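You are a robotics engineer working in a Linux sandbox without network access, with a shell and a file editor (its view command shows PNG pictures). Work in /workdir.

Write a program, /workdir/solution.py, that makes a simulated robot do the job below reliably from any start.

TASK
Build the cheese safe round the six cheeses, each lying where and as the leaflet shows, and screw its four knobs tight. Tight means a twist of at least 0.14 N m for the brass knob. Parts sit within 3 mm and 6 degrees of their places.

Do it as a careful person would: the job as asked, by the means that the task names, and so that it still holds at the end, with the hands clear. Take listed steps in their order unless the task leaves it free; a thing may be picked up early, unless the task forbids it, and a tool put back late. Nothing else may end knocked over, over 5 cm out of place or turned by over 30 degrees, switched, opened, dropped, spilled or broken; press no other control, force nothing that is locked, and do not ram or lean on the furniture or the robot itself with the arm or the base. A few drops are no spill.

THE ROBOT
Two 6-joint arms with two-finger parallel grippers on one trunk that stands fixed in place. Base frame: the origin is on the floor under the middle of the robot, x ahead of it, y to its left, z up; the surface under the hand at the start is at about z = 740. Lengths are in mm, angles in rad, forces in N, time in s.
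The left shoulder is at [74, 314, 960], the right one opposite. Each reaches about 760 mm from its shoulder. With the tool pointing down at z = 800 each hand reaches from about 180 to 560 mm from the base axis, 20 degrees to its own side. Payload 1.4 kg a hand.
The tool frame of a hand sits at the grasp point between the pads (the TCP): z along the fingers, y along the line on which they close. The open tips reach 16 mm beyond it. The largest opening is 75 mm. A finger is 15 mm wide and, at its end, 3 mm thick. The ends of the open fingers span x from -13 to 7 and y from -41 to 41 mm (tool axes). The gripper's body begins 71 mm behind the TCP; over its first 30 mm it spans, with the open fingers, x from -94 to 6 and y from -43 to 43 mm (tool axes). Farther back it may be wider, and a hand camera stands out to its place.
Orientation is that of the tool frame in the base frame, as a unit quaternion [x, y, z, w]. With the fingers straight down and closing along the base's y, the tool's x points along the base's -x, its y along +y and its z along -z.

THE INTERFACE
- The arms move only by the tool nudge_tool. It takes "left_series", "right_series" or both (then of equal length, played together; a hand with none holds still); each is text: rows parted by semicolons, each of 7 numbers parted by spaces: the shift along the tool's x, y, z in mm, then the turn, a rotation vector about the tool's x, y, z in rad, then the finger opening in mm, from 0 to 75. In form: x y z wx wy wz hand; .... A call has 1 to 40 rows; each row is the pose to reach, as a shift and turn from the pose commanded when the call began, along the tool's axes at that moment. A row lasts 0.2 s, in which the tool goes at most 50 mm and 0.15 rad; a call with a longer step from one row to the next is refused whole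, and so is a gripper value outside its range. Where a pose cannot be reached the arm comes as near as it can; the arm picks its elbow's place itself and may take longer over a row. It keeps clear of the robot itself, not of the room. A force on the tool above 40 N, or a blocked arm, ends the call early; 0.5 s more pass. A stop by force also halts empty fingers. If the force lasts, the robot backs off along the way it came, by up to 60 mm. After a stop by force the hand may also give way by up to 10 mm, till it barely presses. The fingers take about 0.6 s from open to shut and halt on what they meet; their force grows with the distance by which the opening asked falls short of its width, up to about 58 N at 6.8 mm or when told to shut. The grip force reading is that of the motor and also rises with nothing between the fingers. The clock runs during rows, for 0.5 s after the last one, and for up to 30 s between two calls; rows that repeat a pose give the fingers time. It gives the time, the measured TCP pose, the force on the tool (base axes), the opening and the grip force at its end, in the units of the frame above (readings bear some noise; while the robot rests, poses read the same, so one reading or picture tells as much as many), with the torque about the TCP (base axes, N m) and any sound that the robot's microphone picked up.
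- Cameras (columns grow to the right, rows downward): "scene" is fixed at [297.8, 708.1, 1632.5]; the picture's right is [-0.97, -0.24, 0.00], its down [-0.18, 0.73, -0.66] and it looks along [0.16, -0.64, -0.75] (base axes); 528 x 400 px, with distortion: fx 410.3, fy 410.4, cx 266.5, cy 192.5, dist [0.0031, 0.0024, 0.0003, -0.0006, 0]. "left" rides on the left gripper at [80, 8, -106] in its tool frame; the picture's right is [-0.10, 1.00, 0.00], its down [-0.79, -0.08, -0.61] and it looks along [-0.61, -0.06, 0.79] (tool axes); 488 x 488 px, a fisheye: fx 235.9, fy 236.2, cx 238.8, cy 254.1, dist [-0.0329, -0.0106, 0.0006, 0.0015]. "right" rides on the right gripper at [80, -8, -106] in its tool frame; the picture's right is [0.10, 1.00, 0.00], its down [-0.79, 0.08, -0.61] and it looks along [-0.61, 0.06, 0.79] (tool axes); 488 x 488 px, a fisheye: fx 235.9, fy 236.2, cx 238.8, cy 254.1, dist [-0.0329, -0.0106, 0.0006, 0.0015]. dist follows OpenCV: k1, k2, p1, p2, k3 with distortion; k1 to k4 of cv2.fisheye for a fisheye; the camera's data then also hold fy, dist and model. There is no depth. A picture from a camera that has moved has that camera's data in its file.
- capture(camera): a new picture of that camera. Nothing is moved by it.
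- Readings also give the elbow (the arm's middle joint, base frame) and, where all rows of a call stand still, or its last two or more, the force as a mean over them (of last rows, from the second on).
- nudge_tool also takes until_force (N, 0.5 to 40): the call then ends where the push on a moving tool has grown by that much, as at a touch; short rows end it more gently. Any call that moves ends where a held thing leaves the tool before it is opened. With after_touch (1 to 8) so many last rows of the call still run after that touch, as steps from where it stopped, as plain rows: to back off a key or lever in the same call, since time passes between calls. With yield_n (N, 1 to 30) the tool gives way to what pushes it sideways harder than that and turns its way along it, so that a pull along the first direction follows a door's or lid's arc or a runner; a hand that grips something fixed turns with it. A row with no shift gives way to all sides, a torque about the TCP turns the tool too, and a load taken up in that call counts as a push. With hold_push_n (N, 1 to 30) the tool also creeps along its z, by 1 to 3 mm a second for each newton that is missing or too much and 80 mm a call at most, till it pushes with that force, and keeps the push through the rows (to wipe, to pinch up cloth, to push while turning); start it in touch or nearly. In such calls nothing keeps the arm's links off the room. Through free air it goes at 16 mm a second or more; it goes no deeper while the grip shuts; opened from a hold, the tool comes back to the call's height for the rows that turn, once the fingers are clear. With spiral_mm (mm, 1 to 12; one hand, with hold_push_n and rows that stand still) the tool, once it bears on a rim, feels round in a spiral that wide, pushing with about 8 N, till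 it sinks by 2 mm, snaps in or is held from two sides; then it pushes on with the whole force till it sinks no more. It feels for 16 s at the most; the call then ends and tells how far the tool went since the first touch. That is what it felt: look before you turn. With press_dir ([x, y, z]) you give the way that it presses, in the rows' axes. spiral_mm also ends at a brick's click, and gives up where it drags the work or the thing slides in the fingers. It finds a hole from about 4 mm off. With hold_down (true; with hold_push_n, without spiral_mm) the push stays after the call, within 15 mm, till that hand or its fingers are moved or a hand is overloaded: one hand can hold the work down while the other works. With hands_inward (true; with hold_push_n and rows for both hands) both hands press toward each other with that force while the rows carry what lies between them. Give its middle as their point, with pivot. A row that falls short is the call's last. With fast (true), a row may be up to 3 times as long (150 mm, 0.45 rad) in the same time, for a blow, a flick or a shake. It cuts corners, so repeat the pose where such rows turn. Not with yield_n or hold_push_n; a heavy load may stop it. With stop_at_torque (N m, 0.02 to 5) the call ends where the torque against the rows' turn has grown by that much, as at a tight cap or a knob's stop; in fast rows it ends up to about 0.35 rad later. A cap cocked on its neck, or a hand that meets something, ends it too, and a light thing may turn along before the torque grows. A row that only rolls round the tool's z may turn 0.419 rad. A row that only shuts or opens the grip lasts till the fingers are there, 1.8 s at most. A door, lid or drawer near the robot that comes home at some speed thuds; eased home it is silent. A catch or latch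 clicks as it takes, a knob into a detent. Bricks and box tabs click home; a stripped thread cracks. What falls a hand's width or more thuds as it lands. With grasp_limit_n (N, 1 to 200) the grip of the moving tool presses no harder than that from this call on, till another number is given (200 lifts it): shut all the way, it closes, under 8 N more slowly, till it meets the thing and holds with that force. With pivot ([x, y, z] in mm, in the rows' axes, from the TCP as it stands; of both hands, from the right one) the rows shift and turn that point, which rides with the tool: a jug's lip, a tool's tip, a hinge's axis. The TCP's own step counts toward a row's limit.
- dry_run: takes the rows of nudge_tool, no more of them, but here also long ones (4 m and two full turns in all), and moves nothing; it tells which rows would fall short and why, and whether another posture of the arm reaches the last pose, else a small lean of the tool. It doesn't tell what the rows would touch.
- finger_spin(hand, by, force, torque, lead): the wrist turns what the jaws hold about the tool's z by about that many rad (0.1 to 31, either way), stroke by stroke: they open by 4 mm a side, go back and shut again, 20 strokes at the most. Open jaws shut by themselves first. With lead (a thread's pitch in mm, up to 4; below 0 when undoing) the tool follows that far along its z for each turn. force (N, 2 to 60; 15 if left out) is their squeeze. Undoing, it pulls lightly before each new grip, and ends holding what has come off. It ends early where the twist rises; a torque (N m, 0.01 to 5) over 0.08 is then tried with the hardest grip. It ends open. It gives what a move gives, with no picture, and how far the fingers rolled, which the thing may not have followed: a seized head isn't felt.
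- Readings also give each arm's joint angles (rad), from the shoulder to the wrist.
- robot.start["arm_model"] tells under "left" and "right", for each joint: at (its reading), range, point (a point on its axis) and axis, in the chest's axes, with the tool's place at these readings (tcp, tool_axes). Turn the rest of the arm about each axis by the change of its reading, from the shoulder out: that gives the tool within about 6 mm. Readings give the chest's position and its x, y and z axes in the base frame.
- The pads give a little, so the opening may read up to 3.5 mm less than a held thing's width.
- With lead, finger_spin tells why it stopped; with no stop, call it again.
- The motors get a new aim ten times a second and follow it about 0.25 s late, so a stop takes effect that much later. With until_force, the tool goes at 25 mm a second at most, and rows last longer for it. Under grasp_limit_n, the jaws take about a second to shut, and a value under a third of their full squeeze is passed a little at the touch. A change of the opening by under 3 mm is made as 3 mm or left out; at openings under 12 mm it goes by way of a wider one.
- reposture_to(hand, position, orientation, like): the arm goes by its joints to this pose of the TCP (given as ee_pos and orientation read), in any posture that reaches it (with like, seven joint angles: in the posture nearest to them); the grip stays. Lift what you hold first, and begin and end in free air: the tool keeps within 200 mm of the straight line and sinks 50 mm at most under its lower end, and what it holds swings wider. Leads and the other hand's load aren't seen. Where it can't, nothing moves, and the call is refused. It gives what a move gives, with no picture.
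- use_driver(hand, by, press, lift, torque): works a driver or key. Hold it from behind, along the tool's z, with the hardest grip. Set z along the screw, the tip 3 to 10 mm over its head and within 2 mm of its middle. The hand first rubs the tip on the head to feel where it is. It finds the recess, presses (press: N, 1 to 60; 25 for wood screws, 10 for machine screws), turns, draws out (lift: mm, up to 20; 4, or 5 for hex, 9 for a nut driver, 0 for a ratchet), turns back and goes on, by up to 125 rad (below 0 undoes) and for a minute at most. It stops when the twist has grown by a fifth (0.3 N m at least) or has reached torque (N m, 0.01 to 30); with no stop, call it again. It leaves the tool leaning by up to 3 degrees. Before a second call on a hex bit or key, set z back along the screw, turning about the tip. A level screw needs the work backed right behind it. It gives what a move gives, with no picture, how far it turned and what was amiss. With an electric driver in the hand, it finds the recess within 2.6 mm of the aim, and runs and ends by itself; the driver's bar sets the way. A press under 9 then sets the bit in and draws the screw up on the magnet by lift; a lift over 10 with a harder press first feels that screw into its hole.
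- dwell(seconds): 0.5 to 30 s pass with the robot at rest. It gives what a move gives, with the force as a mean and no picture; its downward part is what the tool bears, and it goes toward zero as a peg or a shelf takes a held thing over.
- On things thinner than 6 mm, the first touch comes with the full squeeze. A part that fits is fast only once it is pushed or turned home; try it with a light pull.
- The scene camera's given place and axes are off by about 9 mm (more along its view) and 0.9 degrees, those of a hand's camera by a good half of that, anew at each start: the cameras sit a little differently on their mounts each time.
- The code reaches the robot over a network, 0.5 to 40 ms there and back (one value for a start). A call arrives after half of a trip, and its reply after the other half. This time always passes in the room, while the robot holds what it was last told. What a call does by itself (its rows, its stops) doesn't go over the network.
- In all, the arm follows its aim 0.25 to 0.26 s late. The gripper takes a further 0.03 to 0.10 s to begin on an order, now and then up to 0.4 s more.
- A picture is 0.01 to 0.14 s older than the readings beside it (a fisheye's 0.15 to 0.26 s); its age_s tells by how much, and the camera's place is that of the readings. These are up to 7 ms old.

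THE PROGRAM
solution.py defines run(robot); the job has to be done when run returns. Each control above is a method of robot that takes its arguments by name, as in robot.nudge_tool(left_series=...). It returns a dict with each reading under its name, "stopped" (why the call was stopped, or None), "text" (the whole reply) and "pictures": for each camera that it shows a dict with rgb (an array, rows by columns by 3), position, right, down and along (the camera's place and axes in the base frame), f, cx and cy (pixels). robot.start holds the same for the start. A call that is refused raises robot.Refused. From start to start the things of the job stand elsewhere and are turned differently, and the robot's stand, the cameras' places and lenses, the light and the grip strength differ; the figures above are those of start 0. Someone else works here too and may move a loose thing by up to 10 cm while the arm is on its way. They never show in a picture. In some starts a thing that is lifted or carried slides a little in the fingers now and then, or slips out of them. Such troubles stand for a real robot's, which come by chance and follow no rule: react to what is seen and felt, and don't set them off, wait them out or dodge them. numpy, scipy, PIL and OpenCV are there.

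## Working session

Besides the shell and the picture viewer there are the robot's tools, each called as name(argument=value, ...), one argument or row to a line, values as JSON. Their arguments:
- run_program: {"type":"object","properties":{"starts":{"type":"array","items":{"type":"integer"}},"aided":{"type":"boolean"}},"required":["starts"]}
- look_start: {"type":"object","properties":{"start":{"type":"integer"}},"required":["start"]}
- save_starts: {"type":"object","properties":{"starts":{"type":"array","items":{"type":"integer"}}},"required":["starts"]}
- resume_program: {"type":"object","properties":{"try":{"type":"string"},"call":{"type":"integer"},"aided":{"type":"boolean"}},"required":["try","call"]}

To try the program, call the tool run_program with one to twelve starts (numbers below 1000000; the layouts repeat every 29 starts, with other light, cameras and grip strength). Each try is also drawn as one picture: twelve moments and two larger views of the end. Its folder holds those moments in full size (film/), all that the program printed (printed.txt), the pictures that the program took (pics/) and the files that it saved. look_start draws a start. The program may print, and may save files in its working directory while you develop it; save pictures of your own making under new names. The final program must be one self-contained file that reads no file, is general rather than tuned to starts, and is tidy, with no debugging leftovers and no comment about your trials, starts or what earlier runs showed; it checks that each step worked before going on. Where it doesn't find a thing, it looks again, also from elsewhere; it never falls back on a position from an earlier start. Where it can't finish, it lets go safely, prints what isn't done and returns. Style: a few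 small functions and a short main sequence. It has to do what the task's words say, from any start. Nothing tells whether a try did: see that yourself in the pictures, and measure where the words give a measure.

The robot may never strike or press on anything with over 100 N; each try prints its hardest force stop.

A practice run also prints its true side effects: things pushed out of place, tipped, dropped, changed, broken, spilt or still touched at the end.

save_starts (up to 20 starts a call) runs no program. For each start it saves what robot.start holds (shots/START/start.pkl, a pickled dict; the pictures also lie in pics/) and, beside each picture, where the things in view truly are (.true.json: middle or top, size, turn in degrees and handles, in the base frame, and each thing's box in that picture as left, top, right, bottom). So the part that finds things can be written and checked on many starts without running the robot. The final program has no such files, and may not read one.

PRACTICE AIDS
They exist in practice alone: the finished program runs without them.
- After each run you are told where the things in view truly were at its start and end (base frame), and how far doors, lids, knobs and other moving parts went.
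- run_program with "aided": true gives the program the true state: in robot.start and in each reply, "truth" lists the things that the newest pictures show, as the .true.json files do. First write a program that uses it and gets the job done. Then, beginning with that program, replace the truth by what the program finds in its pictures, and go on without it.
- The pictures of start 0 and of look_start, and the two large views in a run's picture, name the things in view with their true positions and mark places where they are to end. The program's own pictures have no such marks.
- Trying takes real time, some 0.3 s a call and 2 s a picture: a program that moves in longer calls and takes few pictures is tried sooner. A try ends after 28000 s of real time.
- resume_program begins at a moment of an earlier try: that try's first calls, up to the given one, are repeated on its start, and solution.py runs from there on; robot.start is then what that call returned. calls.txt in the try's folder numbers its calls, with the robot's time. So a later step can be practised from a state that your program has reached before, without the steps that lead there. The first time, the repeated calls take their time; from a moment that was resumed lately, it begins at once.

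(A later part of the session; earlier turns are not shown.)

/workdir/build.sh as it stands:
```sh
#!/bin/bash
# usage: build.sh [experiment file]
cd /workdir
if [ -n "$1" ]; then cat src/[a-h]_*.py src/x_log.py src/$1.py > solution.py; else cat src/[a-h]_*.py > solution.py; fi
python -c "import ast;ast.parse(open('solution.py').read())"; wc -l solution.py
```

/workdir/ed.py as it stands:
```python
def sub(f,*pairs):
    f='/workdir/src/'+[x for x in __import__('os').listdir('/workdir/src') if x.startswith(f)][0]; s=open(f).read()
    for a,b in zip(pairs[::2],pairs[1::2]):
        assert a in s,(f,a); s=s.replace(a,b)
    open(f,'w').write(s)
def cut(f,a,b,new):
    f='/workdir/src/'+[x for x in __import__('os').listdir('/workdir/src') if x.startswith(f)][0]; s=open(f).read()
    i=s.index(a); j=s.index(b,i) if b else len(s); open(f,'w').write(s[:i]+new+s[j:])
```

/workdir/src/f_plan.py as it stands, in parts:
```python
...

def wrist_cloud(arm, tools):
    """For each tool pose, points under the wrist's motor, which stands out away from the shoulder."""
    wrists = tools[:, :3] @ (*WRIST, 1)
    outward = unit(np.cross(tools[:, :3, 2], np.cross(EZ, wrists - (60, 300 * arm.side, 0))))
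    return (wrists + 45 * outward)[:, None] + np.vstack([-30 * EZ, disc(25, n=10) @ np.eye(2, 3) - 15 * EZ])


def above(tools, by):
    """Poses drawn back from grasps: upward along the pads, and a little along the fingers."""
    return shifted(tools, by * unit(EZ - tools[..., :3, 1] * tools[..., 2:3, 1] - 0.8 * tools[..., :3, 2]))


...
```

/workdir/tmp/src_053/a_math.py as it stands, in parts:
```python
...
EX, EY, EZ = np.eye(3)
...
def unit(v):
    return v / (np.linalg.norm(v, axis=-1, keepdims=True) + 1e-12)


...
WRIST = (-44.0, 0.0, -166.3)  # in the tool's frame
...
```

```bash
cd /workdir && cat src/a_math.py && sed -n 1,150p src/f_plan.py
```

```text
"""Builds the cheese safe with two arms, guided by the hand cameras.

Every part has a model. Its edges are fitted to each picture in one filter, which also learns the errors of the
arms and the camera mounts. Grasps and paths are planned on these models. Lengths are in mm, angles in rad.
"""
import itertools
from collections import Counter, namedtuple

import cv2
import numpy as np
from scipy.spatial import ConvexHull
from scipy.spatial.transform import Rotation

EX, EY, EZ = np.eye(3)
DEG = np.pi / 180
TABLE = 740.0


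# ---------------------------------------------------------------- poses

def unit(v):
    return v / (np.linalg.norm(v, axis=-1, keepdims=True) + 1e-12)


def rot(v):
    return cv2.Rodrigues(np.asarray(v, float))[0]


def rotvec(R):
    return Rotation.from_matrix(R).as_rotvec()


def pose(p=(0, 0, 0), R=None):
    T = np.eye(4)
    T[:3, 3] = p
    if R is not None:
        T[:3, :3] = R
    return T


def flat(x, y, z, yaw=0.0):
    return pose((x, y, z), rot(yaw * EZ))


def twist(x):
    return pose(x[:3], rot(x[3:]))


def inv(T):
    return pose(-T[:3, :3].T @ T[:3, 3], T[:3, :3].T)


def apply(T, P):
    return np.asarray(P, float) @ T[:3, :3].T + T[:3, 3]


def placed(cloud, poses):
    return cloud @ np.swapaxes(poses[..., :3, :3], -1, -2) + poses[..., None, :3, 3]


def shifted(T, by):
    T = T.copy()
    T[..., :3, 3] += by
    return T


def yaw_of(T):
    return np.arctan2(T[1, 0], T[0, 0])


def gap(A, B):
    """The distance and the angle between two poses."""
    return np.linalg.norm(A[:3, 3] - B[:3, 3]), np.arccos(np.clip((np.sum(A[:3, :3] * B[:3, :3]) - 1) / 2, -1, 1))


def between(A, B, part):
    return pose(A[:3, 3] + (B[:3, 3] - A[:3, 3]) * part, rot(rotvec(B[:3, :3] @ A[:3, :3].T) * part) @ A[:3, :3])


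def in_parts(function, poses):
    """Applies a function to many poses a few at a time, to spare memory."""
    return np.concatenate([function(part) for part in np.array_split(poses, len(poses) // 60 + 1)])


# ---------------------------------------------------------------- arm kinematics

SIDE = {"left": 1.0, "right": -1.0}
Q_LOW = np.array([-2.583, -1.536, 0.035, -1.536, 0.035, -2.059])
Q_HIGH = np.array([3.019, 2.059, 3.054, 1.536, 3.107, 2.059])
UPPER, FORE, FORE_BEND = 264.0, np.hypot(245.0, 60.0), np.arctan2(60.0, 245.0)
DOWN = np.diag([-1.0, 1.0, -1.0])
WRIST = (-44.0, 0.0, -166.3)  # in the tool's frame
STIFFNESS = np.array([230, 200, 220, 19, 12, 10])  # of the joints, in N m / rad


def chain(side, q):
    """Joint points, joint axes and tool pose for six joint angles."""
    links = (((60, 300 * side, 960), -side * EZ, q[0]), ((20, 0, 0), EY, q[1]), ((0, 0, 264), EY, q[2] - np.pi / 2),
             ((245, 0, 60), EY, q[3] - np.pi / 2), ((0, 0, -74), side * EX, q[4] - np.pi / 2),
             ((0, 0, 0), side * EZ, q[5]))
    p, R, points, axes = np.zeros(3), np.eye(3), [], []
    for step, axis, angle in links:
        p = p + R @ step
        points.append(p)
        axes.append(R @ axis)
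        R = R @ rot(axis * angle)
    return np.array(points), np.array(axes), pose(p - R @ DOWN @ WRIST, R @ DOWN)


def fk(side, q):
    return chain(side, q)[2]


def ik(side, T):
    """Joint angles (elbow up) for one or many tool poses; the arm is straight for those beyond its reach."""
    x, y, z = (T[..., :3, i] for i in range(3))
    wrist = T[..., :3, :] @ (*WRIST, 1) - (60, 300 * side, 960)
    turn = np.arctan2(wrist[..., 1], wrist[..., 0])
    ahead, across = (np.stack([np.cos(a), np.sin(a), 0 * a], -1) for a in (turn, turn + np.pi / 2))
    swing = np.arcsin(np.clip(np.sum(across * z, -1), -1, 1))
    pitch = np.arctan2(-np.sum(ahead * z, -1), -z[..., 2])
    roll = np.arctan2(-np.sum(across * x, -1), np.sum(across * y, -1))
    out, up = np.sum(ahead * wrist, -1) - 20 + 74 * np.sin(pitch), wrist[..., 2] + 74 * np.cos(pitch)
    bend = np.arccos(np.clip((out ** 2 + up ** 2 - UPPER ** 2 - FORE ** 2) / (2 * UPPER * FORE), -1, 1))
    shoulder = np.arctan2(out, up) - np.arctan2(FORE * np.sin(bend), UPPER + FORE * np.cos(bend))
    elbow = bend + FORE_BEND
    return np.stack([-side * turn, shoulder, elbow, pitch - shoulder - elbow + np.pi, side * swing + np.pi / 2,
                     side * roll], -1)


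def leeway(q):
    """How far joint angles lie inside their limits; 100 mm short of full stretch counts as 1 rad."""
    spare = (UPPER + FORE) * (1 - np.cos(np.maximum(q[..., 2] - FORE_BEND, 0) / 2))
    return np.minimum(np.minimum(q - Q_LOW, Q_HIGH - q).min(-1), spare / 100)


def motions(points, axes, T):
    """How the tool shifts and turns with each joint."""
    return np.hstack([np.cross(axes, T[:3, 3] - points), axes]).T


def gravity(points, axes, T):
    """The torque of the arm's own weight at each joint (N m)."""
    centres = np.array([(points[1] + points[2]) / 2, (points[2] + points[3]) / 2, (points[3] + points[4]) / 2,
                        *apply(T, [(-44, 0, -150), (-40, 0, -90)])])
    lever = (centres[None] - points[:, None]) * np.triu(np.ones((6, 6)))[:, 1:, None]
    moment = np.array([1.24, 0.85, 0.46, 0.35, 0.6]) @ lever * 9.81e-3
    return moment[:, 0] * axes[:, 1] - moment[:, 1] * axes[:, 0]


def tool_frame(yaw, tilt=0.0, lean=0.0):
    """Fingers down with the camera behind them as seen along `yaw`, the tips swung ahead and to the left."""
    return rot(yaw * EZ) @ rot(-tilt * EY) @ rot(lean * EX) @ DOWN




# ---------------------------------------------------------------- grasps

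LIFT = {"post": 24, "short": 21, "long": 21}  # how far a thing has to come straight up as it is taken
DROP = {"post": 30, "short": 120, "long": 120, "shelf": 50, "roof": 32, "knob": 22}  # and to go down to its place
FORCE = {"post": 40, "short": 25, "long": 25, "shelf": 30, "roof": 45, "knob": 42, **dict.fromkeys(CHEESES, 3.5)}
FINGER_GAP = 5.0
UPRIGHT = 8 * DEG


class Grasps(namedtuple("Grasps", "kind pick held width cost")):
    """One or many ways to hold a thing: tool poses in its frame, as it is taken and once it is lifted."""

    def only(self, index):
        return Grasps(self.kind, *(column[index] for column in self[1:]))

    def taking(self, arm, T, terrain=None):
        """What it costs to take the thing by each grasp, from one pose or from many."""
        tools = T[..., None, :, :] @ self.pick
        cost = self.cost + awkwardness(arm, tools, self.width + 2 * FINGER_GAP, LIFT.get(self.kind, 10), terrain)
        if terrain and self.kind in PANELS:  # no neighbour may come between the fingers as well
            tips = 16 * EZ + np.multiply.outer(self.width, np.linspace(-0.6 * EY, 0.6 * EY, 7))
            cost[terrain.clearance(placed(tips, tools), -10) < 4] = np.inf
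        return cost

    def leaving(self, arm, goals, terrain=None, rise=None):
        return awkwardness(arm, goals @ self.held, self.width + 6, rise or DROP.get(self.kind, 35), terrain)


def pinch(point, yaw, tilt, lean=0.0):
    """The tool pose that puts the pads' ends round a point."""
    return pose(point, tool_frame(yaw * DEG, tilt * DEG, lean * DEG)) @ pose(-10 * EZ)


def side_grasps(height, sides, skew_cost=0, tilts=(-30, -25, *range(-20, 41, 10), 45, 50, 55, 60)):
    """Grasps across upright sides, each given as (yaw, width, x, y). A skewed grasp turns the thing as it shuts."""
    skews = (0, -20, 20) if skew_cost else (0,)
    for (yaw, width, x, y), half_turn, tilt, skew in itertools.product(sides, (0, 180), tilts, skews):
        point = (x, y, max(height, 4.2 + 6 * np.cos(tilt * DEG) + 6.5 * abs(np.sin(tilt * DEG)), 20 * (tilt == 55)))
        yield (pinch(point, yaw + half_turn + skew, tilt), pinch(point, yaw + half_turn, tilt),
               width * (1 + abs(skew) / 75), ((tilt - 15) / 30) ** 2 + skew_cost * bool(skew) + 10 * (tilt == 55))


def round_grasps(height, width):
    return side_grasps(height, [(yaw, width, 0, 0) for yaw in range(0, 180, 15)])


def log_grasps():
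    for yaw, tilt, lean, y in itertools.product((90, 270), range(-20, 51, 10), range(-24, 25, 12), (0, -11, 11)):
        tool = pose((0, y, 13.2), rot(lean * DEG * EY)) @ pinch((0, 0, 1.8 + abs(lean) / 5), yaw, tilt)
        yield tool, tool, 32, ((tilt - 15) / 30) ** 2 + (lean / 10) ** 2 + abs(y) / 20


def panel_grasps():
    """Pinches on the top bar. They lean no more than a panel can in the rack without jamming."""
    for yaw, tilt, lean, x in itertools.product((0, 180), range(-20, 61, 10), (0, -2.5, 2.5), (0, -25, 25)):
        point = (x, 0, PANEL_HEIGHT - 12)
        yield (pose(point, rot(lean * DEG * EX)) @ pinch((0, 0, 0), yaw, tilt), pinch(point, yaw, tilt), 8,
               ((tilt - 15) / 30) ** 2 + abs(lean) / 4 + abs(x) / 12)


def base_grasps(depth=8):
    """Pinches on the base's walls, with the corner of one fingertip wedged in a socket."""
    for (x, y), yaw, tilt in itertools.product(CORNERS, range(0, 360, 90), range(15, 51, 5)):
        out = np.sign((x, y)) * 14.25 * ((1, 0) if yaw % 180 else (0, 1))
        corner = flat(x + out[0], y + out[1], BASE_TOP - depth, yaw * DEG) @ pose(depth * (np.tan(min(tilt, 45) * DEG) - 1) * EX)
        tool = corner @ pose(R=tool_frame(0, tilt * DEG)) @ pose((-6, 0, -16))
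        yield tool, tool, 11.5, ((tilt - 35) / 12) ** 2


def rack_grasps():
    """Pinches on the wall of the panel rack, with one finger in an outer slot; a short panel leaves its ends free."""
    for x, side, yaw, tilt, lean in itertools.product((-78, -40, 0, 40, 78), (-1, 1), (0, 180), (10, 25, 42, 52), range(-30, 31, 6)):
        tips = pose((x, side * (70.5 - abs(lean) / 12), RACK_TOP - 5), rot(lean * DEG * EX))
        tool = tips @ pinch((0, 0, 0), yaw, tilt) @ pose(-6 * EZ)
        yield tool, tool, 14, (lean / 12) ** 2 + (x / 50) ** 2 + 3 * (tilt > 45)


GRASPS = {kind: Grasps(kind, *map(np.array, zip(*grasps))) for kind, grasps in {
    "white": round_grasps(13, 46), "yellow": round_grasps(11, 46), "knob": round_grasps(11, 22),
    "roof": round_grasps(21, 23), "log": log_grasps(), "short": panel_grasps(), "long": panel_grasps(),
    "square": side_grasps(10, [(0, 46, 0, 0), (90, 46, 0, 0)], skew_cost=5),
    "pyramid": side_grasps(9, [(0, 46, 0, 0), (90, 46, 0, 0)], skew_cost=5),
    "heart": side_grasps(10, [(90, 50, 0, 8)], skew_cost=13),
    "shelf": side_grasps(SHELF_TOP - 8, [(0, 49, 0, 0)]),
    "post": side_grasps(POST_HEIGHT - 28, [(0, 26, 0, 0), (90, 26, 0, 0)]),
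    "base": base_grasps(), "panel rack": rack_grasps()}.items()}


def across(height, width, count=2, axis=EZ):
    return [((0, 0, height), rot(k * np.pi / count * axis) @ EX, width) for k in range(count)]


def edge_grasps(half):
    """Pinches on any edge of a fallen panel. If they lean, one finger only reaches under the edge, to raise it."""
    edges = [(pose((x, 0, PANEL_HEIGHT)), tilt) for x in np.linspace(12 - half, half - 12, 7) for tilt in range(-20, 61, 20)]
    edges += [(pose((-half, 0, z), rot(-90 * DEG * EY)), tilt) for z in (54, 75, 96) for tilt in (-50, -35, -20, -8)]
    leans = [(0, 12)] + [(side * lean * DEG, depth) for side in (1, -1) for lean in (15, 28, 40, 50) for depth in (12, 7)]
    for (edge, tilt), (lean, depth), turn in itertools.product(edges, leans, HALF_TURNS):
        side, opening = np.sign(lean), 4 + (11 + (depth + 7) * abs(np.sin(lean))) / np.cos(lean)
        held, hinge = edge @ pinch(-12 * EZ, 0, tilt), edge @ pose(-4 * side * EY, rot(-lean * EX))
        tool = hinge @ pinch((0, side * (opening / 2 - 3.5), -depth), 0, tilt) if lean else held
        cost = (tilt / 40) ** 2 + abs(edge[0, 3]) / 30 + 5 * abs(lean) + 12 - depth
        yield turn @ tool, held, max(opening - 2 * FINGER_GAP, 8), cost


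HALF_TURNS = [pose(54 * EZ, rot(np.pi * axis)) @ pose(-54 * EZ) for axis in np.eye(4, 3)]  # leave a panel as it was
EDGE_GRASPS = {kind: Grasps(kind, *map(np.array, zip(*edge_grasps(SHAPES[kind].high[0])))) for kind in PANELS}
PINCHES = {  # where a fallen thing can be pinched: a point, the line on which the fingers close, and the width
    "knob": across(12, 22, 12), "white": across(17, 46, 12), "yellow": across(13, 46, 12), "square": across(12, 46),
    "pyramid": across(9, 46), "log": across(13, 32, 15, EY), "roof": across(24, 23, 12),
    "heart": [((0, 8, 12), EX, 50), ((5, 3, 12), unit(EY + EX), 44), ((-5, 3, 12), unit(EY - EX), 44)],
    "post": across(55, 26) + across(75, 26) + across(95, 26), "shelf": [((0, 0, SHELF_TOP - 8), EY, 49)]}


def rescue_grasps(thing):
    """Grasps from above on a thing that has fallen."""
    up, shape, pinches = thing.pose()[2, :3], thing.shape, PINCHES[thing.kind]
    if thing.kind == "knob":  # it is so squat that any level pinch will do to fetch it out of a tight spot
        pinches = pinches + [(shape.middle, line @ thing.pose()[:3, :3], 28) for _, line, _ in across(0, 0, 18)]
    for (point, line, width), flip, tilt in itertools.product(pinches, (1, -1), range(-35, 56, 5)):
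        y, z = flip * line, unit(line * (line @ up) - up)
        tool = pose(point, np.column_stack([np.cross(y, z), y, z]) @ rot(-tilt * DEG * EY)) @ pose(-10 * EZ)
        free = SHAPES["palm"].distance(apply(inv(tool), shape.cloud)).min() > 5
        if free and abs(line @ up) < 0.92:
            lever, rough = np.linalg.norm(point - shape.middle), width > pinches[0][2]
            yield tool, tool, width, ((tilt - 10) / 40) ** 2 + 6 * (line @ up) ** 2 + lever / 40 + 15 * rough


def grasps_for(thing):
    if thing.parent and thing.kind in PANELS:  # one that tips in its slot is met by upright fingers
        grasps, bar = GRASPS[thing.kind], pose((PANEL_HEIGHT - 12) * EZ)
        return grasps._replace(pick=bar @ pose(R=rot(-thing.pose()[2, 1] * EX)) @ inv(bar) @ grasps.pick)
    if thing.parent or thing.tilt() < UPRIGHT:
        return GRASPS[thing.kind]
    if thing.kind in PANELS:
        grasps, up = EDGE_GRASPS[thing.kind], thing.pose()[2, :3]
        pointing = grasps.pick[:, :3, 2]
        scoops = (abs(up[1]) > 0.6 * np.abs(pointing[:, 1])) & (pointing[:, 1] * up[1] < 0)
        return grasps.only((pointing @ up < -0.15) & ((grasps.width == 8) | scoops))
    rows = list(rescue_grasps(thing))
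    if not rows:
        raise Hopeless("the %s lies so that it can't be taken" % thing.kind)
    return Grasps(thing.kind, *map(np.array, zip(*rows)))


# ---------------------------------------------------------------- room to move

MARGINS = (1, 2, 4, 7, 12, 20)
```

```bash
cd /workdir && export OMP_NUM_THREADS=1 && cp -r src tmp/src_054 && python - <<'E'
import sys; sys.path.insert(0,'/workdir')
from ed import *
cut('f_','def wrist_cloud','def above','''DRUM = np.array([(x, 33 * np.sin(a), -33 * np.cos(a)) for x in np.linspace(-20, 88, 9) for a in np.linspace(-1.2, 1.2, 7)])


def wrist_cloud(arm, tools):
    """For each tool pose, points under the wrist's motor, a drum that stands out away from the shoulder."""
    wrists = tools[:, :3] @ (*WRIST, 1)
    sideways = unit(np.cross(EZ, wrists - (60, 300 * arm.side, 0)))
    outward = unit(np.cross(tools[:, :3, 2], sideways))
    return wrists[:, None] + DRUM @ np.stack([outward, sideways, np.cross(outward, sideways)], 1) - 4 * EZ


''')
sub('f_','0.5, 8)\n\n\nDRUM','0.5, 8)\nDRUM')
E
./build.sh x2; cat fake.py | head -70; cat tmp/lean.py
```

```text
2809 solution.py
"""Offline dry run of the planning with perfect arms: python fake.py run start [checkpoint]"""
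import dev,sys,time
from dev import *
G=vars(dev); LOG=[]
class R:
    class Refused(Exception): pass
def play(moves,rest=1,**o):
    for arm,aims in moves.items():
        last=arm.aim
        for T in aims:
            d,a=gap(last,T); last=T
            assert d<=(150 if o.get('fast') else 50) and a<=(.45 if o.get('fast') else .15),(d,a)
            if leeway(ik(arm.side,T))<-.01 or gap(fk(arm.side,ik(arm.side,T)),T)[0]>1: raise Trouble('FAKE out of reach %.2f'%leeway(ik(arm.side,T)))
        G['simt']+=.2*(len(aims)+rest)+.5
        arm.aim=aims[-1]; w=arm.opening or getattr(arm,'want',21)
        arm.set_reading(ik(arm.side,arm.aim),w); arm.reply={arm.hand+'_moment':[0,0,.3],arm.hand+'_grip_force':0,arm.hand+'_wrist_force':[0,0,0]}
    if 'stop_at_torque' in o: G['simt']+=100; return True
    return False
def observe(arm,thing,*o): return .8
real_reach=dev.hover
def hover(job,arm,thing,g):
    real_reach(job,arm,thing,g); arm.want=g.width
real_screw=dev.screw
def screw(job,knob):
    for a in job.arms: a.want=21
    real_screw(job,knob)
def search(job,t):
    T=t.trail[-1]; t.put(None,flat(*T[:2,3],TABLE-t.shape.low[2],yaw_of(T)) if T[2,2]>.7 else T,lying(1,1))
def note(*a):
    if str(a[0]).split()[0] in('PICK','TROUBLE','trouble','site','PULL','RACK','SCREW','NOT','SEARCH'): LOG.append(' '.join(str(round(float(x),1) if isinstance(x,(float,np.floating)) else x) for x in a))
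class P:
    def __init__(s,a): s.arm=a
Arm.look=lambda s:P(s)
G.update(glance=lambda *a:0,match_up=lambda *a,**k:.8,snap=lambda *a:0,STIFFNESS=1e9,check_hold=lambda *a:.8,play=play,observe=observe,hover=hover,screw=screw,note=note,checkpoint=lambda *a:0,print=lambda *a:0,simt=0,search=search)
def dry(run,s,name='survey'):
    job=ck(run,name,s); LOG.clear(); G['simt']=0; t=time.time()
    job.__dict__.setdefault("rack", job.things[4])
    for a in job.arms: a.robot=R; a.__dict__.setdefault('blocked',[])
    for th in job.missing(): print('missing',th.kind); job.things.remove(th)
    try:
        if name=='survey': dev.bring_base(job)
        dev.build(job); dev.finish(job); dev.stand_clear(job); res='ok'
    except Hopeless as e: res='FAILED %s'%e
    picks=[l.split() for l in LOG if l.startswith('PICK')]
    print(s,res,'picks',len(picks),'sim %d cpu %d MB %d'%(G['simt'],time.time()-t,__import__('resource').getrusage(0).ru_maxrss//1024),[l for l in LOG if l.startswith(('site','PULL'))],[l[5:] for l in LOG if l.startswith(('RACK','SCREW'))],sorted({l for l in LOG if l.lower().startswith('trouble')}),flush=True)
    return job
if __name__=='__main__':
    for s in sys.argv[2].split(','):
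        dry(int(sys.argv[1]),int(s))
        if len(sys.argv)>3: print('\n'.join(LOG))
import sys,re; sys.path.insert(0,'/workdir')
from dev import *
C=Counter(); rows=[]; ok=[]
for f in sorted(glob.glob('runs/0*_start*/log.pkl')):
    run=int(f[5:8])
    if run<int(sys.argv[1]): continue
    for r in pickle.load(open(f,'rb')):
        lines=[l for l in r.get('text','').split('\n') if not l.startswith(('left_','right_','t:','chest')) and 'joints allow' not in l]
        for l in lines:
            if run>=46: C[re.sub(r'[-\d.]+','#',l)[:90]]+=1
        for h in SIDE:
            if h+'_ee_pos' not in r or r['call']=='capture': continue
            if h+'_series' not in r['args']: continue
            T=reading(r,h); w=apply(T,np.array(WRIST)); q=np.delete(r[h+'_joint angles'],2)
            m=[l for l in lines if 'leant' in l and h in l]
            if m: print(f[5:-8],r['n'],m[0][4:],'wrist',w.round(),'tcp',T[:3,3].round(),q.round(2))
            elif w[0]<300: ok.append((*w,*q))
for k,v in C.most_common(30): print(v,k)
np.save('tmp/okw.npy',np.array(ok))
```

```bash
cd /workdir && cat src/h_main.py
```

```text
# ---------------------------------------------------------------- bringing the base and the panels within reach

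def least_sum(cost):
    """For costs by thing and place, the least total and the thing that it gives to each place."""
    orders = np.array(list(itertools.permutations(range(len(cost)))))
    totals = cost[orders, np.arange(len(cost))].sum(1)
    return totals.min(0), orders[totals.argmin(0)]


def building_cost(job, kind, sites):
    """For each site of the base, what it would cost to bring the things of a kind to their places."""
    grasps, cost = GRASPS[kind], 60.0
    for arm in job.arms:
        take = np.array([grasps.taking(arm, thing.pose()) for thing in job.all(kind)])
        leave = np.array([grasps.leaving(arm, sites[:, None] @ alike(kind, place)[:, None, None]).min(0)
                          for place in PLACES[kind]])
        cost = np.minimum(cost, (np.minimum(take, DETOUR + 2 * grasps.cost)[:, None, None] + leave).min(-1))
    return least_sum(cost)[0]


def site_cost(job, sites, short=8.0):
    """How hard the safe would be to build at each site, also if the base stopped a little short of it."""
    farther = shifted(sites, short * EX)
    cost = sum(np.maximum(building_cost(job, kind, sites), building_cost(job, kind, farther)) for kind in PANELS)
    for place in PLACES["knob"]:
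        cost += np.min([600 / np.maximum(stroke_angles(arm, sites @ place).max(-1), 10) for arm in job.arms], 0)
    return cost + building_cost(job, "post", sites)


def room_for(job, *movers):
    """How far each cell of the grid lies from the things on the table that stay where they are."""
    return distances(~covered([t for t in job.on_table() if t not in movers]))


def in_the_way(room, thing, goals):
    """Whether a thing would come too near to another as it slides to each goal."""
    ways = np.array([[between(thing.pose(), goal, t) for t in np.linspace(0.15, 1, 7)] for goal in goals])
    return least_distance(room, thing, ways).min(1) < np.clip(least_distance(room, thing, thing.pose()) - 3, 2, 9)


def choose_site(job, gain):
    """Where on the table the safe is easiest to build; the base's present pose, unless another is clearly better."""
    base, start, room = job.base, job.base.pose(), room_for(job, job.base, *job.all(*SMALL))
    sites = np.array([flat(x, y, TABLE, turn * DEG) for x in range(330, 560, 14) for y in range(-220, 130, 18)
                      for turn in np.arange(-90, 91, 15) + 15 * round(yaw_of(start) / DEG / 15)])
    spare = np.minimum(distances(job.table) - 5, room - 15)
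    sites = np.array([start, *sites[in_parts(lambda part: least_distance(spare, base, part), sites) > 0]])
    cost = in_parts(lambda part: site_cost(job, part) + 100 * in_the_way(room, base, part), sites)
    cost += [gain + np.dot(gap(start, site), (0.01, 3)) for site in sites]
    cost[:1] = site_cost(job, sites[:1], 0)
    cost += 60 / np.maximum(least_distance(room, base, sites), 1)
    note("site", brief(start), cost[0], "->", brief(sites[cost.argmin()]), cost.min(), len(sites))
    return sites[cost.argmin()]


def pinch_wall(job, arm, thing, wall):
    """Sinks one finger into a socket or slot, and pinches the wall beside it."""
    hover(job, arm, thing, wall)
    arm.line(shifted(thing.pose() @ wall.pick, 15 * EZ))
    observe(arm, *thing.with_riders())
    arm.settle(shifted(thing.pose() @ wall.pick, 12 * EZ), 0.5, 4)
    arm.nudge(-14.5 * EZ, step=3)
    note("  in socket", *arm.miss(thing.pose() @ wall.pick), arm.lag())
    if arm.miss(thing.pose() @ wall.pick)[0][2] < -4:
        arm.blocked.append(arm.pose())
        raise Trouble("a finger missed its hole in the " + thing.kind)
    for force in (6, 18, 60 if thing is job.base else 25):
        arm.grip(force)
    note("  grip", arm.width, arm.lag())
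    if not -4 < arm.width - wall.width < 7:
        arm.blocked.append(arm.pose())
        raise Trouble("the fingers missed the wall of the " + thing.kind)


def haul(holds, start, goal, drag):
    """Moves the hands on a thing in stages; they make up for how far the pull bends them, and bear down a little."""
    ways = {arm: unit(((goal - start) @ hold)[:3, 3] * (1, 1, 0)) for arm, hold in holds.items()}
    pulls = dict.fromkeys(holds, drag)
    for part in (*np.linspace(0, 1, int(max(gap(start, goal) / np.r_[35, 0.12])) + 2)[1:], 1, 1):
        tools = {arm: between(start, goal, part) @ hold for arm, hold in holds.items()}
        aims = {arm: arm.aim_for(T, pulls[arm] * ways[arm] - 5 * EZ) for arm, T in tools.items()}
        play({arm: [between(arm.aim, aim, t) for t in eased(6)] for arm, aim in aims.items()})
        pulls = {arm: np.clip(pulls[arm] + 0.25 * arm.miss(T)[0] @ ways[arm], 0, 3 * drag) for arm, T in tools.items()}
        note("  hauled", part, *[(round(pulls[arm], 1), *arm.miss(between(start, goal, part) @ hold), arm.reply[arm.hand + "_wrist_force"], arm.width) for arm, hold in holds.items()])
    play({arm: [between(arm.aim, arm.aim_for(pose(arm.pose()[:3, 3], (goal @ hold)[:3, :3])), t) for t in eased(4)]
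          for arm, hold in holds.items()})


def slide(job, thing, walls, goal):
    """Slides a thing over the table, as far toward a goal as the hands keep their pinch on its walls."""
    for arm, wall in walls.items():
        pinch_wall(job, arm, thing, wall)
    holds, sigma = {arm: inv(thing.pose()) @ arm.pose() for arm in walls}, lying(4, 2)
    try:
        haul(holds, thing.pose(), goal, 6.0 if thing is job.base else 1.5)
    except Trouble as trouble:
        print("The %s stopped short: %s" % (thing.kind, trouble))
        sigma = lying(10, 5)
    poses = [arm.pose() @ inv(holds[arm]) for arm in [arm for arm in holds if arm.width > 8] or holds]
    T = between(poses[0], poses[-1], 0.5)
    thing.put(None, flat(*T[:2, 3], TABLE, yaw_of(T)), sigma)
    for arm, wall in walls.items():
        arm.open(max(wall.width, arm.width) + 6)
    for arm in walls:
        arm.line(retreat(arm, shifted(arm.pose(), 10 * EZ), 40))
    if min([observe(arm, *thing.with_riders()) for arm in walls]) < 0.4:
        thing.lose()
    note("  slid to", brief(thing.pose()), brief(goal), brief(T))


def plan_pull(job, site):
    """A wall for each hand, and the pose up to which they can pull the base toward its site."""
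    grasps, terrain = GRASPS["base"], job.terrain(job.base, *job.all(*SMALL))
    way = np.array([between(job.base.pose(), site, t) for t in np.linspace(0, 1, 6)])
    tools = way[:, None] @ grasps.pick
    left, right = (np.maximum.accumulate(awkwardness(arm, tools, 22, 12, terrain) + grasps.cost) for arm in job.arms)
    for k in range(len(way) - 1, 0, -1):
        cost = left[k][:, None] + right[k]
        for pair in zip(*np.unravel_index(np.argsort(cost, None)[:np.isfinite(cost).sum()], cost.shape)):
            balls = [np.array([arm_balls(arm, arm.joints_for(tools[n, g])) for n in (0, k)]) for arm, g in zip(job.arms, pair)]
            if np.linalg.norm(balls[0][:, None] - balls[1][:, :, None], axis=3).min() > 125:
                note("PULL", k, pair, cost[pair])
                return dict(zip(job.arms, map(grasps.only, pair))), way[k]
    return plan_tow(job, site, terrain)


def plan_tow(job, site, terrain):
    """A short pull by one hand, which can only draw the base toward the socket that it holds."""
    grasps, start = GRASPS["base"], job.base.pose()
    goals = np.array([start @ pose(45 * unit(apply(tool, 12 * EZ) * (1, 1, 0))) for tool in grasps.pick])
    cost = np.array([sum(awkwardness(arm, T @ grasps.pick, 22, 12, terrain) for T in (start, goals)) for arm in job.arms])
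    cost += grasps.cost + np.linalg.norm((goals - site)[:, :2, 3], axis=1) / 5
    cost[:, in_the_way(room_for(job, job.base, *job.all(*SMALL)), job.base, goals)] = np.inf
    k, g = np.unravel_index(cost.argmin(), cost.shape)
    if np.isinf(cost[k, g]):
        raise Trouble("the base is out of reach")
    note("PULL tow", k, g, cost[k, g])
    return {job.arms[k]: grasps.only(g)}, goals[g]


def lanes(job, thing, walls, goals):
    """What a sliding thing and the hands on it sweep, with a margin; and the part of that which they draw near to."""
    way = np.array([between(A, B, t) for A, B in zip([thing.pose(), *goals], goals) for t in np.linspace(0, 1, 10)])
    swept = np.any([covered([thing], T) for T in way], 0)
    hands = placed(hand_cloud(22), way[:10, None] @ [wall.pick for wall in walls.values()]).reshape(-1, 3)
    swept[cells(hands[hands[:, 2] < TABLE + 52])] = True
    near = distances(~swept)
    return near < 24, near < np.minimum(15, distances(~covered([thing])) - 3)


def taking_cost(job, thing, *without, built=False):
    terrain, grasps = job.terrain(thing, *without, built=built), grasps_for(thing)
    return min(grasps.taking(arm, thing.pose(), terrain).min() for arm in job.arms)


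def can_take(job, thing, *without):
    return np.isfinite(taking_cost(job, thing, *without))


def make_room(job, thing):
    """Sets neighbours of a thing aside, if they leave the hands no way to it."""
    def far(other):
        return other.shape.distance(apply(inv(other.pose()), thing.pose()[None, :3, 3]))[0]
    loose = [t for t in job.all(*PLACES) if t.parent is not job.base or t.kind in CHEESES and can_take(job, t)]
    loose = [t for t in loose if not (thing.kind in PANELS and t.kind in PANELS) or can_take(job, t)]
    near = sorted((t for t in loose if t is not thing), key=far)[:5]
    for blockers in itertools.chain(*(itertools.combinations(near, n) for n in range(5))):
        if can_take(job, thing, *blockers):
            for other in sorted(blockers, key=lambda t: t.pose()[0, 3]):
                if other.parent is job.rack:
                    turn_rack(job, other)
                set_aside(job, other, goals_of(job, other.kind), np.linalg.norm(GRID - thing.pose()[:2, 3], axis=2) < 200)
            return


def clear_away(job, thing, lane, way):
    if thing.parent is None and (covered([thing]) & way).any():
        make_room(job, thing)
        set_aside(job, thing, goals_of(job, thing.kind), lane)


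def keep_in_reach(job, thing):
    """Sets a small thing aside if the safe would stand in the hands' way to it."""
    now, later = (taking_cost(job, thing, job.base, *job.all(*SMALL), built=built) for built in (False, True))
    if later > now + 5:
        make_room(job, thing)
        lane = np.any([covered([job.base], between(job.base.pose(), job.site, t)) for t in (0, 0.5, 1)], 0)
        set_aside(job, thing, goals_of(job, thing.kind), distances(~lane) < 40)


def clear_and_slide(job, thing, small, walls, *goals):
    """Clears the small things from the way through all the goals, and slides a thing to the first."""
    for other in sorted(small, key=lambda t: t.pose()[0, 3]):
        persist(job, clear_away, other, *lanes(job, thing, walls, goals))
    checkpoint(job, "cleared")
    for arm in job.arms:
        job.park(arm)
    slide(job, thing, walls, goals[0])


def pull_base(job, gain):
    """Pulls the base toward where the arms reach all round it; tells whether it was there already."""
    job.site = choose_site(job, gain)
    for thing in job.all(*SMALL):
        persist(job, keep_in_reach, thing)
    if gap(job.site, job.base.pose())[0] == 0:
        return True
    clear_and_slide(job, job.base, job.all(*SMALL), *plan_pull(job, job.site), job.site)
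    return False


def rack_places(job, wanted, room):
    """Poses for the rack, its present one first, and how ill each suits its panels and the table's tidiness."""
    rack, start = job.rack, job.rack.pose()
    shifts = np.vstack([(0, 0), *(disc(far, n=12) for far in (16, 34, 56, 80))])
    poses = np.array([start] + [shifted(job.rack_home @ flat(0, 0, 0, turn * DEG), (x, y, 0))
                                for x, y in shifts for turn in range(-60, 61, 10)])
    short = np.array([start, *shifted(poses[1:], 7 * EX)])
    astray = np.array([max(gap(job.rack_home, T) / np.r_[42, 25 * DEG]) for T in poses])
    cost = 4.0 * (astray > 1) if wanted else 50 * (astray > 1) + 3 * astray
    cost[1:] += [3 + np.dot(gap(start, T), (0.02, 2)) for T in poses[1:]] + 100 * in_the_way(room, rack, poses[1:])
    for panel in job.all(*PANELS):
        if panel.parent is rack:
            take = grasps_for(panel).taking(job.left, np.array([poses, short]) @ panel.local())
            cost += np.minimum(take.min(2), 50 if panel is wanted else 5).mean(0)
    return poses, cost


def turn_rack(job, wanted=None):
    """Slides the rack if a panel is hard to take, or, with none wanted, back near its first place; tells if it did."""
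    if wanted and grasps_for(wanted).taking(job.left, wanted.pose()).min() < 4:
        return False
    rack, small = job.rack, [t for t in job.all(*SMALL) if t.parent is None and can_take(job, t)]
    poses, cost = rack_places(job, wanted, room_for(job, rack, *small))
    panels, around = job.terrain(rack, *small), job.terrain(*rack.with_riders(), *small)
    walls, best = GRASPS[rack.kind], Move(cost[0], None, None, None)
    entries = [walls.taking(arm, poses[0], panels) for arm in job.arms]
    for k, (arm, entry) in itertools.product(np.argsort(cost), zip(job.arms, entries)):
        usable = np.flatnonzero(cost[k] + 0.3 * entry < best.cost)
        if len(usable):
            way = np.array([[between(poses[0], poses[k], t)] for t in (0.25, 0.5, 0.75, 1)])
            total = cost[k] + 0.3 * (entry[usable] + walls.only(usable).leaving(arm, way, around, 15).max(0))
            if total.min() < best.cost:
                best = Move(total.min(), arm, walls.only(usable[total.argmin()]), poses[k])
    note("RACK", cost[0], best.cost, *([brief(inv(job.rack_home) @ best.goal)[[0, 1, 5]].round(), best.arm.hand[0], round(best.grasp.pick[0, 3]), round(np.arcsin(best.grasp.pick[2, 1]) / DEG)] if best.arm else []))
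    if best.arm:
        clear_and_slide(job, rack, small, {best.arm: best.grasp}, best.goal)
    return bool(best.arm)


# ---------------------------------------------------------------- building

DEPTH = {"post": TENON, "short": POST_HEIGHT, "long": POST_HEIGHT, "roof": STUD, "knob": STUD - ROOF_THICK - THREAD}
PLAY = {"post": spread(0.8, 0.8, 0.3, 0.6, 0.6, 2), "short": spread(1, 0.6, 0.3, 0.5, 0.2, 0.5),
        "long": spread(1, 0.6, 0.3, 0.5, 0.2, 0.4), "roof": lying(1, 0.5), "knob": spread(1, 1, 1, 1, 1, 0)}
LAYER = dict(zip(PLACES, (0, 0, 0, 1, 2, 2, 2, 3, 3, 3, 4, 4)))
PROBES = sorted((1.3 * (i + k * np.exp(1j * np.pi / 3)) for i in range(-3, 4) for k in range(-2, 3)),
                key=lambda shift: np.hypot(shift.real - 0.1, 1.4 * shift.imag))[:15]  # real: toward the camera


def guides_of(job, kind, local):
    """The posts along which a part slides to its place."""
    reach = {"post": 0, "knob": 20, "roof": 150}.get(kind, 110)
    return [p for p in job.all("post") if p.parent is job.base and np.linalg.norm((p.local() - local)[:2, 3]) < reach]


def mouth(job, local, guides):
    """A place on the base, shifted and turned as the tops of the guiding posts lean."""
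    if not guides:
< truncated lines 272-291 >
...oosen(spread(0.3, 0, 1.5, 0, 0, 0))
    foot = knob.pose()[:3, 3]
    job.belief.learn(np.r_[EZ, np.cross(foot, EZ)] @ (knob.jacobian() - job.base.jacobian()), top - foot[2], 0.25)


def peck(arm, rim):
    """Lowers the tool in small steps, steering it till the held part is at the rim; tells how far the part sank,
    and whether something bears it."""
    free = arm.lag()
    for _ in range(7):
        shift = arm.miss(rim)[0]
        arm.nudge(0.6 * shift * (1, 1, 0) * (shift[2] < -0.3) - 2 * EZ)
        *aside, sunk = arm.miss(rim)[0]
        note("     step", -arm.miss(rim)[0], arm.lag())
        halted = arm.lag()[2] < -4.5 and sunk < shift[2] + 0.8
        skids = np.hypot(*aside) > 2.7 and (arm.lag() - free)[2] < -2.5
        if sunk > 4.6 or halted or skids or arm.held.kind in PANELS and np.linalg.norm(arm.lag() - free) > 5:
            break
    return sunk, skids or arm.lag()[2] < min(free[2], 0) - 2


def in_line(thing, goal):
    """Whether a part on its way down still lies along its socket, grooves or studs."""
    aside, turn = np.linalg.norm((thing.pose() - goal)[:2, 3]), gap(thing.pose(), goal)[1]
    return aside < (4.8 if thing.kind == "roof" else 8) and (turn < 3 * DEG or thing.kind in ("post", "knob"))


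def is_home(thing, goal):
    _, across, height = apply(inv(goal), thing.pose()[:3, 3])
    return height < 7 and abs(across) < 8 if thing.kind in PANELS else height < 3 and in_line(thing, goal)


def approach(job, arm, local, guides):
    """Brings the held part close over the mouth of its place, with a look from farther off and one from there."""
    thing, depth = arm.held, DEPTH[arm.held.kind]
    job.go(arm, holding(arm, waiting_place(arm, mouth(job, local, guides))))
    for post in guides:
        post.loosen(0.5 * PLAY["post"])
    check_hold(job, arm, job.base, local)
    note("  over", brief(inv(mouth(job, local, guides)) @ thing.pose()))
    if thing is job.roof or thing.kind in PANELS:
        arm.line(holding(arm, mouth(job, local, guides), depth + 14))
    arm.nudge(*arm.miss(holding(arm, mouth(job, local, guides), depth + 4)), step=8)
    check_hold(job, arm, job.base, local)


def enter(job, arm, local):
    """Feels the held part into the mouth of its socket, grooves or holes, with a look at each try."""
    thing, depth, guides = arm.held, DEPTH[arm.held.kind], guides_of(job, arm.held.kind, local)
    knob = thing.kind == "knob"
    approach(job, arm, local, guides)
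    for probe in (0j, *PROBES):
        rim = holding(arm, mouth(job, local, guides), depth)
        shift = (probe + 0.4 * knob) * (unit(rim[:2, 0]) @ (1, 1j))
        rim = shifted(rim, (shift.real, shift.imag, 0))
        arm.settle(shifted(rim, 3 * EZ), 0.5)
        note("  try", shift.real, shift.imag, brief(inv(mouth(job, local, guides)) @ thing.pose()))
        sunk, bears = peck(arm, rim)
        smooth = sunk > 4.6 and not bears
        if not (knob and smooth):
            check_hold(job, arm, job.base, local)
        note("   ->", brief(inv(mouth(job, local, guides)) @ thing.pose()), arm.lag())
        goal = job.base.pose() @ local
        if (thing.pose() - goal)[2, 3] < depth - 3.8 and in_line(thing, goal) and (smooth or thing.kind not in PANELS):
            return
        if knob and bears and sunk < 2.5:
            feel_stud(job, thing, goal[2, 3] + depth)
        arm.nudge(((rim - arm.commanded())[2, 3] + (16 if knob else 6)) * EZ)
        if knob:  # it may have dragged the stud along
            for part in (*guides, job.roof):
                part.loosen(PLAY[part.kind])
            approach(job, arm, local, guides)
    raise Trouble("the %s won't go in" % thing.kind)


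def plug(job, arm, local):
    """Puts the held part into its place and lowers it till it bears."""
    enter(job, arm, local)
    thing, goal = arm.held, job.base.pose() @ local
    if thing.kind in PANELS:
        arm.line(holding(arm, goal, POST_HEIGHT - 18), 7)
        if check_hold(job, arm, job.base, local) < 0.45 or not in_line(thing, goal):
            raise Trouble("a corner of the panel has missed its groove")
    for _ in range(12):
        height = (thing.pose() - goal)[2, 3]
        if height > 10 and arm.lag()[2] > -5:
            arm.line(holding(arm, goal, max(height - 35, 4)), 7)
        elif height > -1.5 and arm.lag()[2] > (-2.5 if height < 2 else -7):
            arm.nudge(-2.5 * EZ)
    if not is_home(thing, goal):
        check_hold(job, arm, job.base, local)
    note("  home", brief(inv(goal) @ thing.pose()), arm.lag())
    if not is_home(thing, goal):
        raise Trouble("the %s sticks on its way down" % thing.kind)
    release(arm, job.base, local, PLAY[thing.kind])


def misfit(thing, place):
    """How far a thing on the base lies from a place, in mm; a turn of 5 degrees counts as 3 mm."""
    shift, turn = min((gap(thing.local(), T) for T in alike(thing.kind, place)), key=lambda miss: miss[1])
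    return max(shift, 0.6 * turn / DEG * (TURNS.get(thing.kind) != 12))


def on_support(job, kind, place):
    """A place on the base; one on the shelf is shifted and turned as far as the shelf is."""
    errors = alike("shelf", job.shelf.local() @ inv(PLACES["shelf"][0]))
    return min(errors, key=lambda T: abs(yaw_of(T))) @ place if LAYER[kind] == 2 else place


def off_place(job, thing):
    place = min(PLACES[thing.kind], key=lambda T: gap(T, thing.local())[0])
    return max(misfit(thing, place), misfit(thing, on_support(job, thing.kind, place)))


def left_to_do(job, kind):
    """The things of a kind that are not in a place, and the places that are not filled."""
    def sits(thing, place):
        return thing.parent is job.base and thing not in job.askew and misfit(thing, place) < 12
    return ([t for t in job.all(kind) if not any(sits(t, T) for T in PLACES[kind])],
            [T for T in PLACES[kind] if not any(sits(t, T) for t in job.all(kind))])


def next_move(job, kind):
    """Pairs the things of a kind with their places, and tells which to move first, where to and how."""
    things, places = left_to_do(job, kind)
    moves = [[plan_move(job, thing, alike(kind, job.base.pose() @ T)) for T in places] for thing in things]
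    order = least_sum(np.minimum([[move.cost for move in row] for row in moves], DETOUR + 3))[1]

    def urgency(option):
        thing, place, move = option
        near, far = (np.linalg.norm(T[:2, 3] - (60, 300)) for T in (thing.pose(), job.base.pose() @ place))
        return (near if kind in PANELS else 1000 * (move.cost > DETOUR + 3) - far) - 2000 * (thing.parent is None)
    return min(((things[i], places[j], moves[i][j]) for j, i in enumerate(order)), key=urgency)


def install(job, kind):
    """Brings one more thing of a kind to its place; by way of the table, if no grasp suits both ends."""
    thing, place, move = next_move(job, kind)
    if thing.parent is job.rack and turn_rack(job, thing):
        recover(job)
        move = move._replace(arm=None)
    if move.arm is None:
        make_room(job, thing)
        move = plan_move(job, thing, alike(kind, job.base.pose() @ place))
    for detours in range(2):
        if move.cost > (DETOUR + 3 if thing.parent is not job.base and not detours else 40):
            set_aside(job, thing, alike(kind, job.base.pose() @ place))
            move = plan_move(job, thing, alike(kind, job.base.pose() @ place))
    arm = pick(job, move, thing)
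    local = min(alike(kind, place), key=lambda T: gap(job.base.pose() @ T, move.goal)[1])
    local = between(local, on_support(job, kind, local), 0.5)
    job.unchecked.add(thing)
    for attempt in range(2):
        try:
            return plug(job, arm, local) if kind in DEPTH else lay(job, arm, job.base, local)
        except Trouble as trouble:
            note("trouble", trouble)
            draw_back(job, arm)
            if attempt or job.missing():
                raise
            report(job, trouble)


def inspect(job, things):
    """Checks from two sides that these things are on the base; notes which of the loose ones lie askew."""
    loose, rest = [t for t in things if t.kind not in DEPTH], [t for t in job.base.with_riders() if t not in things]
    for thing in loose:
        thing.loosen(lying(0.8, 1.5))
    matches = []
    for picture in view(job, apply(job.base.pose(), max(t.local()[2, 3] for t in things) * EZ), 2, 150):
        match_up(picture, *rest, *picture.arm.parts)
        matches.append([match_up(picture, thing, enough=0.45 if thing in loose else -1) for thing in things])
        snap(picture, job.base.with_riders())
    job.checks.update(things)
    job.unchecked.difference_update(things)
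    walled_in = any(t.kind in DEPTH for t in job.base.with_riders())
    for thing, match in zip(things, np.max(matches, 0)):
        note("  inspected", thing.kind, brief(thing.local())[[0, 1, 5]], off_place(job, thing), match)
        if match < (0.3 if thing in loose else 0.25):
            thing.lose()
            job.unchecked.add(thing)
        elif thing in loose and off_place(job, thing) > (3.2 if walled_in else min(2.2 + 0.2 * job.checks[thing], 2.8)):
            job.askew.add(thing)


def advance(job):
    """Takes the next step of the leaflet, once the earlier ones are checked; tells whether all parts are in place."""
    kind = next((kind for kind in PLACES if left_to_do(job, kind)[0]), None)
    built = [t for t in job.all(*PLACES) if t.parent is job.base and job.roof.parent is not job.base]
    open_to_view = [t for t in built if LAYER[t.kind] or job.shelf not in built]
    on_top = [t for t in built if LAYER[kind] < LAYER[t.kind] < LAYER["post"]]
    if any(LAYER[t.kind] < LAYER[kind] or off_place(job, t) > 3 for t in job.unchecked.intersection(open_to_view)):
        inspect(job, [t for t in open_to_view if t in job.unchecked or t.kind in (LIFT if kind == "roof" else CHEESES)])
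    elif on_top:
        set_aside(job, on_top[-1], goals_of(job, on_top[-1].kind))
    elif kind:
        checkpoint(job, kind + "#")
        install(job, kind)
    return kind is None


# ---------------------------------------------------------------- the knobs

STROKES = np.array([[pinch((0, 0, 13 - THREAD), yaw, tilt) for yaw in range(360, -360, -10)]
                    for tilt in range(-20, 41, 10)])
TIGHT = 0.2  # N m, with a margin over the 0.14 asked for


def can_turn(arm, tools):
    return np.minimum(arm.reach(tools), arm.reach(above(tools, 30)) + 0.05) > 0.1


def stroke_angles(arm, places):
    """For each tilt of the hand, the longest stroke round a knob in degrees, less a little for the tilt."""
    free, run, longest = can_turn(arm, places[..., None, None, :, :] @ STROKES), 0, 0
    for k in range(free.shape[-1]):
        run = (run + 10) * free[..., k]
        longest = np.maximum(longest, run)
    return np.minimum(longest - 10, 220) - np.abs(np.arange(-20, 41, 10))


def plan_stroke(job, place):
    """The arm and the run of tool poses that turn a knob farthest in one stroke."""
    arm = max(job.arms, key=lambda arm: stroke_angles(arm, place).max())
    tools = place @ STROKES[stroke_angles(arm, place).argmax()]
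    stops = np.flatnonzero(np.r_[True, ~can_turn(arm, tools), True])
    k = np.diff(stops).argmax()
    if stops[k + 1] - stops[k] < 6:
        raise Trouble("a knob is out of reach")
    return arm, tools[stops[k]:stops[k + 1] - 1]


def wrench(arm, path):
    """Turns the knob on slowly with a full grip, and tells the twist that it bears."""
    arm.grip(55)
    play({arm: [fk(arm.side, q) for q in np.linspace(path[0], path[1], 4)]})
    twists = []
    for k in (1, 2, 3):
        arm.follow(path[k:k + 2], 0.5)
        twists.append(arm.reply[arm.hand + "_moment"][2])
    return twists


def screw(job, knob):
    """Screws a knob down stroke by stroke till it is tight; the pads slip before the thread could strip."""
    seat = min(PLACES["knob"], key=lambda T: gap(T, knob.local())[0])
    arm, tools = plan_stroke(job, flat(*knob.pose()[:2, 3], (job.base.pose() @ seat)[2, 3]))
    note("SCREW", arm.hand, len(tools) * 10 - 10, np.arccos(-tools[0][2, 2]) / DEG)
    job.make_way(arm)
    arm.opening, before = 33.0, knob.pose()
    for T in (tools[-1], tools[0]):
        job.go(arm, retreat(arm, T, 30))
        observe(arm, knob, *[t for t in job.base.with_riders() if t is not knob])
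    path = np.array([arm.joints_for(T) for T in shifted(tools, (knob.pose() - before)[:3, 3] * (1, 1, 0))])
    arm.glide(fk(arm.side, path[0]))
    for stroke in range(int(3600 / (10 * len(path) - 10)) + 2):
        arm.grip(FORCE["knob"])
        if abs(arm.width - 21) > 3:
            raise Trouble("the fingers missed a knob")
        snug = arm.follow(path, 2, stop_at_torque=0.15)
        k = np.linalg.norm(path - arm.q, axis=1).argmin()
        note("  stroke", stroke, k, snug, arm.width, arm.reply[arm.hand + "_moment"][2], arm.lag())
        arm.open(33)
        arm.follow(np.vstack([ik(arm.side, arm.aim), path[k::-1]]), 2)
        if snug:
            twists = wrench(arm, path)
            note("  twists", twists, "after turns", (stroke * (len(path) - 1) + k) / 36)
            arm.open(33)
            arm.follow(path[4::-1], 2)
            if np.mean(sorted(twists)[1:]) > TIGHT:
                knob.put(job.base, flat(*knob.local()[:2, 3], seat[2, 3] - THREAD), spread(1, 1, 3, 1, 1, 0))
                arm.line(retreat(arm, arm.pose(), 35))
                observe(arm, knob, job.roof)
                note("  knob at", brief(inv(seat) @ knob.local()))
                return job.tight.add(knob)
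    raise Trouble("a knob doesn't come tight")


# ---------------------------------------------------------------- the job

def bring_base(job):
    job.rack_home = persist(job, lambda job: job.rack.pose())
    for gain in (4, 8, 8, 8, 12, 12, 20, 20):
        if persist(job, pull_base, gain):
            return


def build(job):
    for _ in range(60):
        if persist(job, advance):
            return
    raise Hopeless("some part won't sit in its place")


def finish(job):
    """Screws the knobs tight, and puts the panels' rack back if it had to be moved far."""
    checkpoint(job, "built")
    for knob in job.all("knob"):
        persist(job, screw, knob)
    if persist(job, turn_rack):
        persist(job, turn_rack)


def stand_clear(job):
    """Sets down what the hands hold and parks them."""
    for arm in job.arms * 3:
        try:
            draw_back(job, arm)
            if arm.held:
                put_down(job, arm)
            job.park(arm)
        except (Trouble, arm.robot.Refused) as trouble:
            report(job, trouble)


def run(robot):
    job = Job(robot)
    try:
        survey(job)
        bring_base(job)
        build(job)
        finish(job)
    except (Hopeless, Trouble) as trouble:
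        parts = [t.kind for kind in PLACES for t in left_to_do(job, kind)[0]]
        print("Not done: %s. Parts not in place: %s. Knobs not tight: %d." % (trouble, parts, 4 - len(job.tight)))
    if job.table is not None:
        stand_clear(job)
```

```bash
cd /workdir && export OMP_NUM_THREADS=1 && ls -d runs/05[34]_* | tr '\n' ' ' && timeout 560 python fake.py 54 167,163,161 2>&1 | cut -c1-420
```

```text
runs/053_start146 runs/053_start147 runs/053_start149 runs/053_start151 runs/053_start152 runs/053_start153 runs/053_start154 runs/053_start155 runs/053_start156 runs/053_start157 runs/053_start158 runs/053_start159 runs/054_start149 runs/054_start152 runs/054_start153 runs/054_start159 runs/054_start160 runs/054_start161 runs/054_start162 runs/054_start163 runs/054_start164 runs/054_start165 runs/054_start166 runs/054_start167 167 ok picks 23 sim 1425 cpu 102 MB 298 ['site [570.4 -43.5 740.1   0.    0.1  84. ] 190.0 -> [386. -94. 740.   0.   0.  60.] 46.4 969', 'PULL 5 (np.int64(62), np.int64(28)) 2.4', 'site [386. -94. 740.   0.   0.  60.] 39.2 -> [386. -94. 740.   0.   0.  60.] 39.2 923'] ['9.6 6.5 [ -5. -34.  20.] l -7 0', ' right 230 0.0', ' right 230 0.0', ' right 140 40.0', ' left 220 0.0', '2.5 2.5'] []
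163 ok picks 28 sim 1611 cpu 131 MB 300 ['site [564.8 -96.6 740.    0.    0.  166.7] 195.1 -> [386.  -4. 740.   0.   0.  90.] 64.6 1064', 'PULL 4 (np.int64(51), np.int64(115)) 3.8', 'site [421.8 -22.5 740.    0.    0.  105.3] 58.0 -> [421.8 -22.5 740.    0.    0.  105.3] 58.0 1095'] ['65.0 18.5 [16.  0. 60.] l -89 12', ' left 230 0.0', ' left 190 10.0', ' right 140 30.0', ' right 230 0.0', '57.2 6.2 [0. 0. 0.] l -11 
161 ok picks 26 sim 1465 cpu 147 MB 300 ['site [558.4 -52.6 740.   -0.1   0.    9.1] 220.0 -> [358.  14. 740.   0.   0.   0.] 28.0 1617', 'PULL 5 (np.int64(70), np.int64(12)) 3.2', 'site [358.  14. 740.   0.   0.   0.] 21.4 -> [358.  14. 740.   0.   0.   0.] 21.4 1648'] [' right 230 0.0', ' right 160 30.0', ' left 210 10.0', ' left 230 0.0', '0.0 0.0'] []
```

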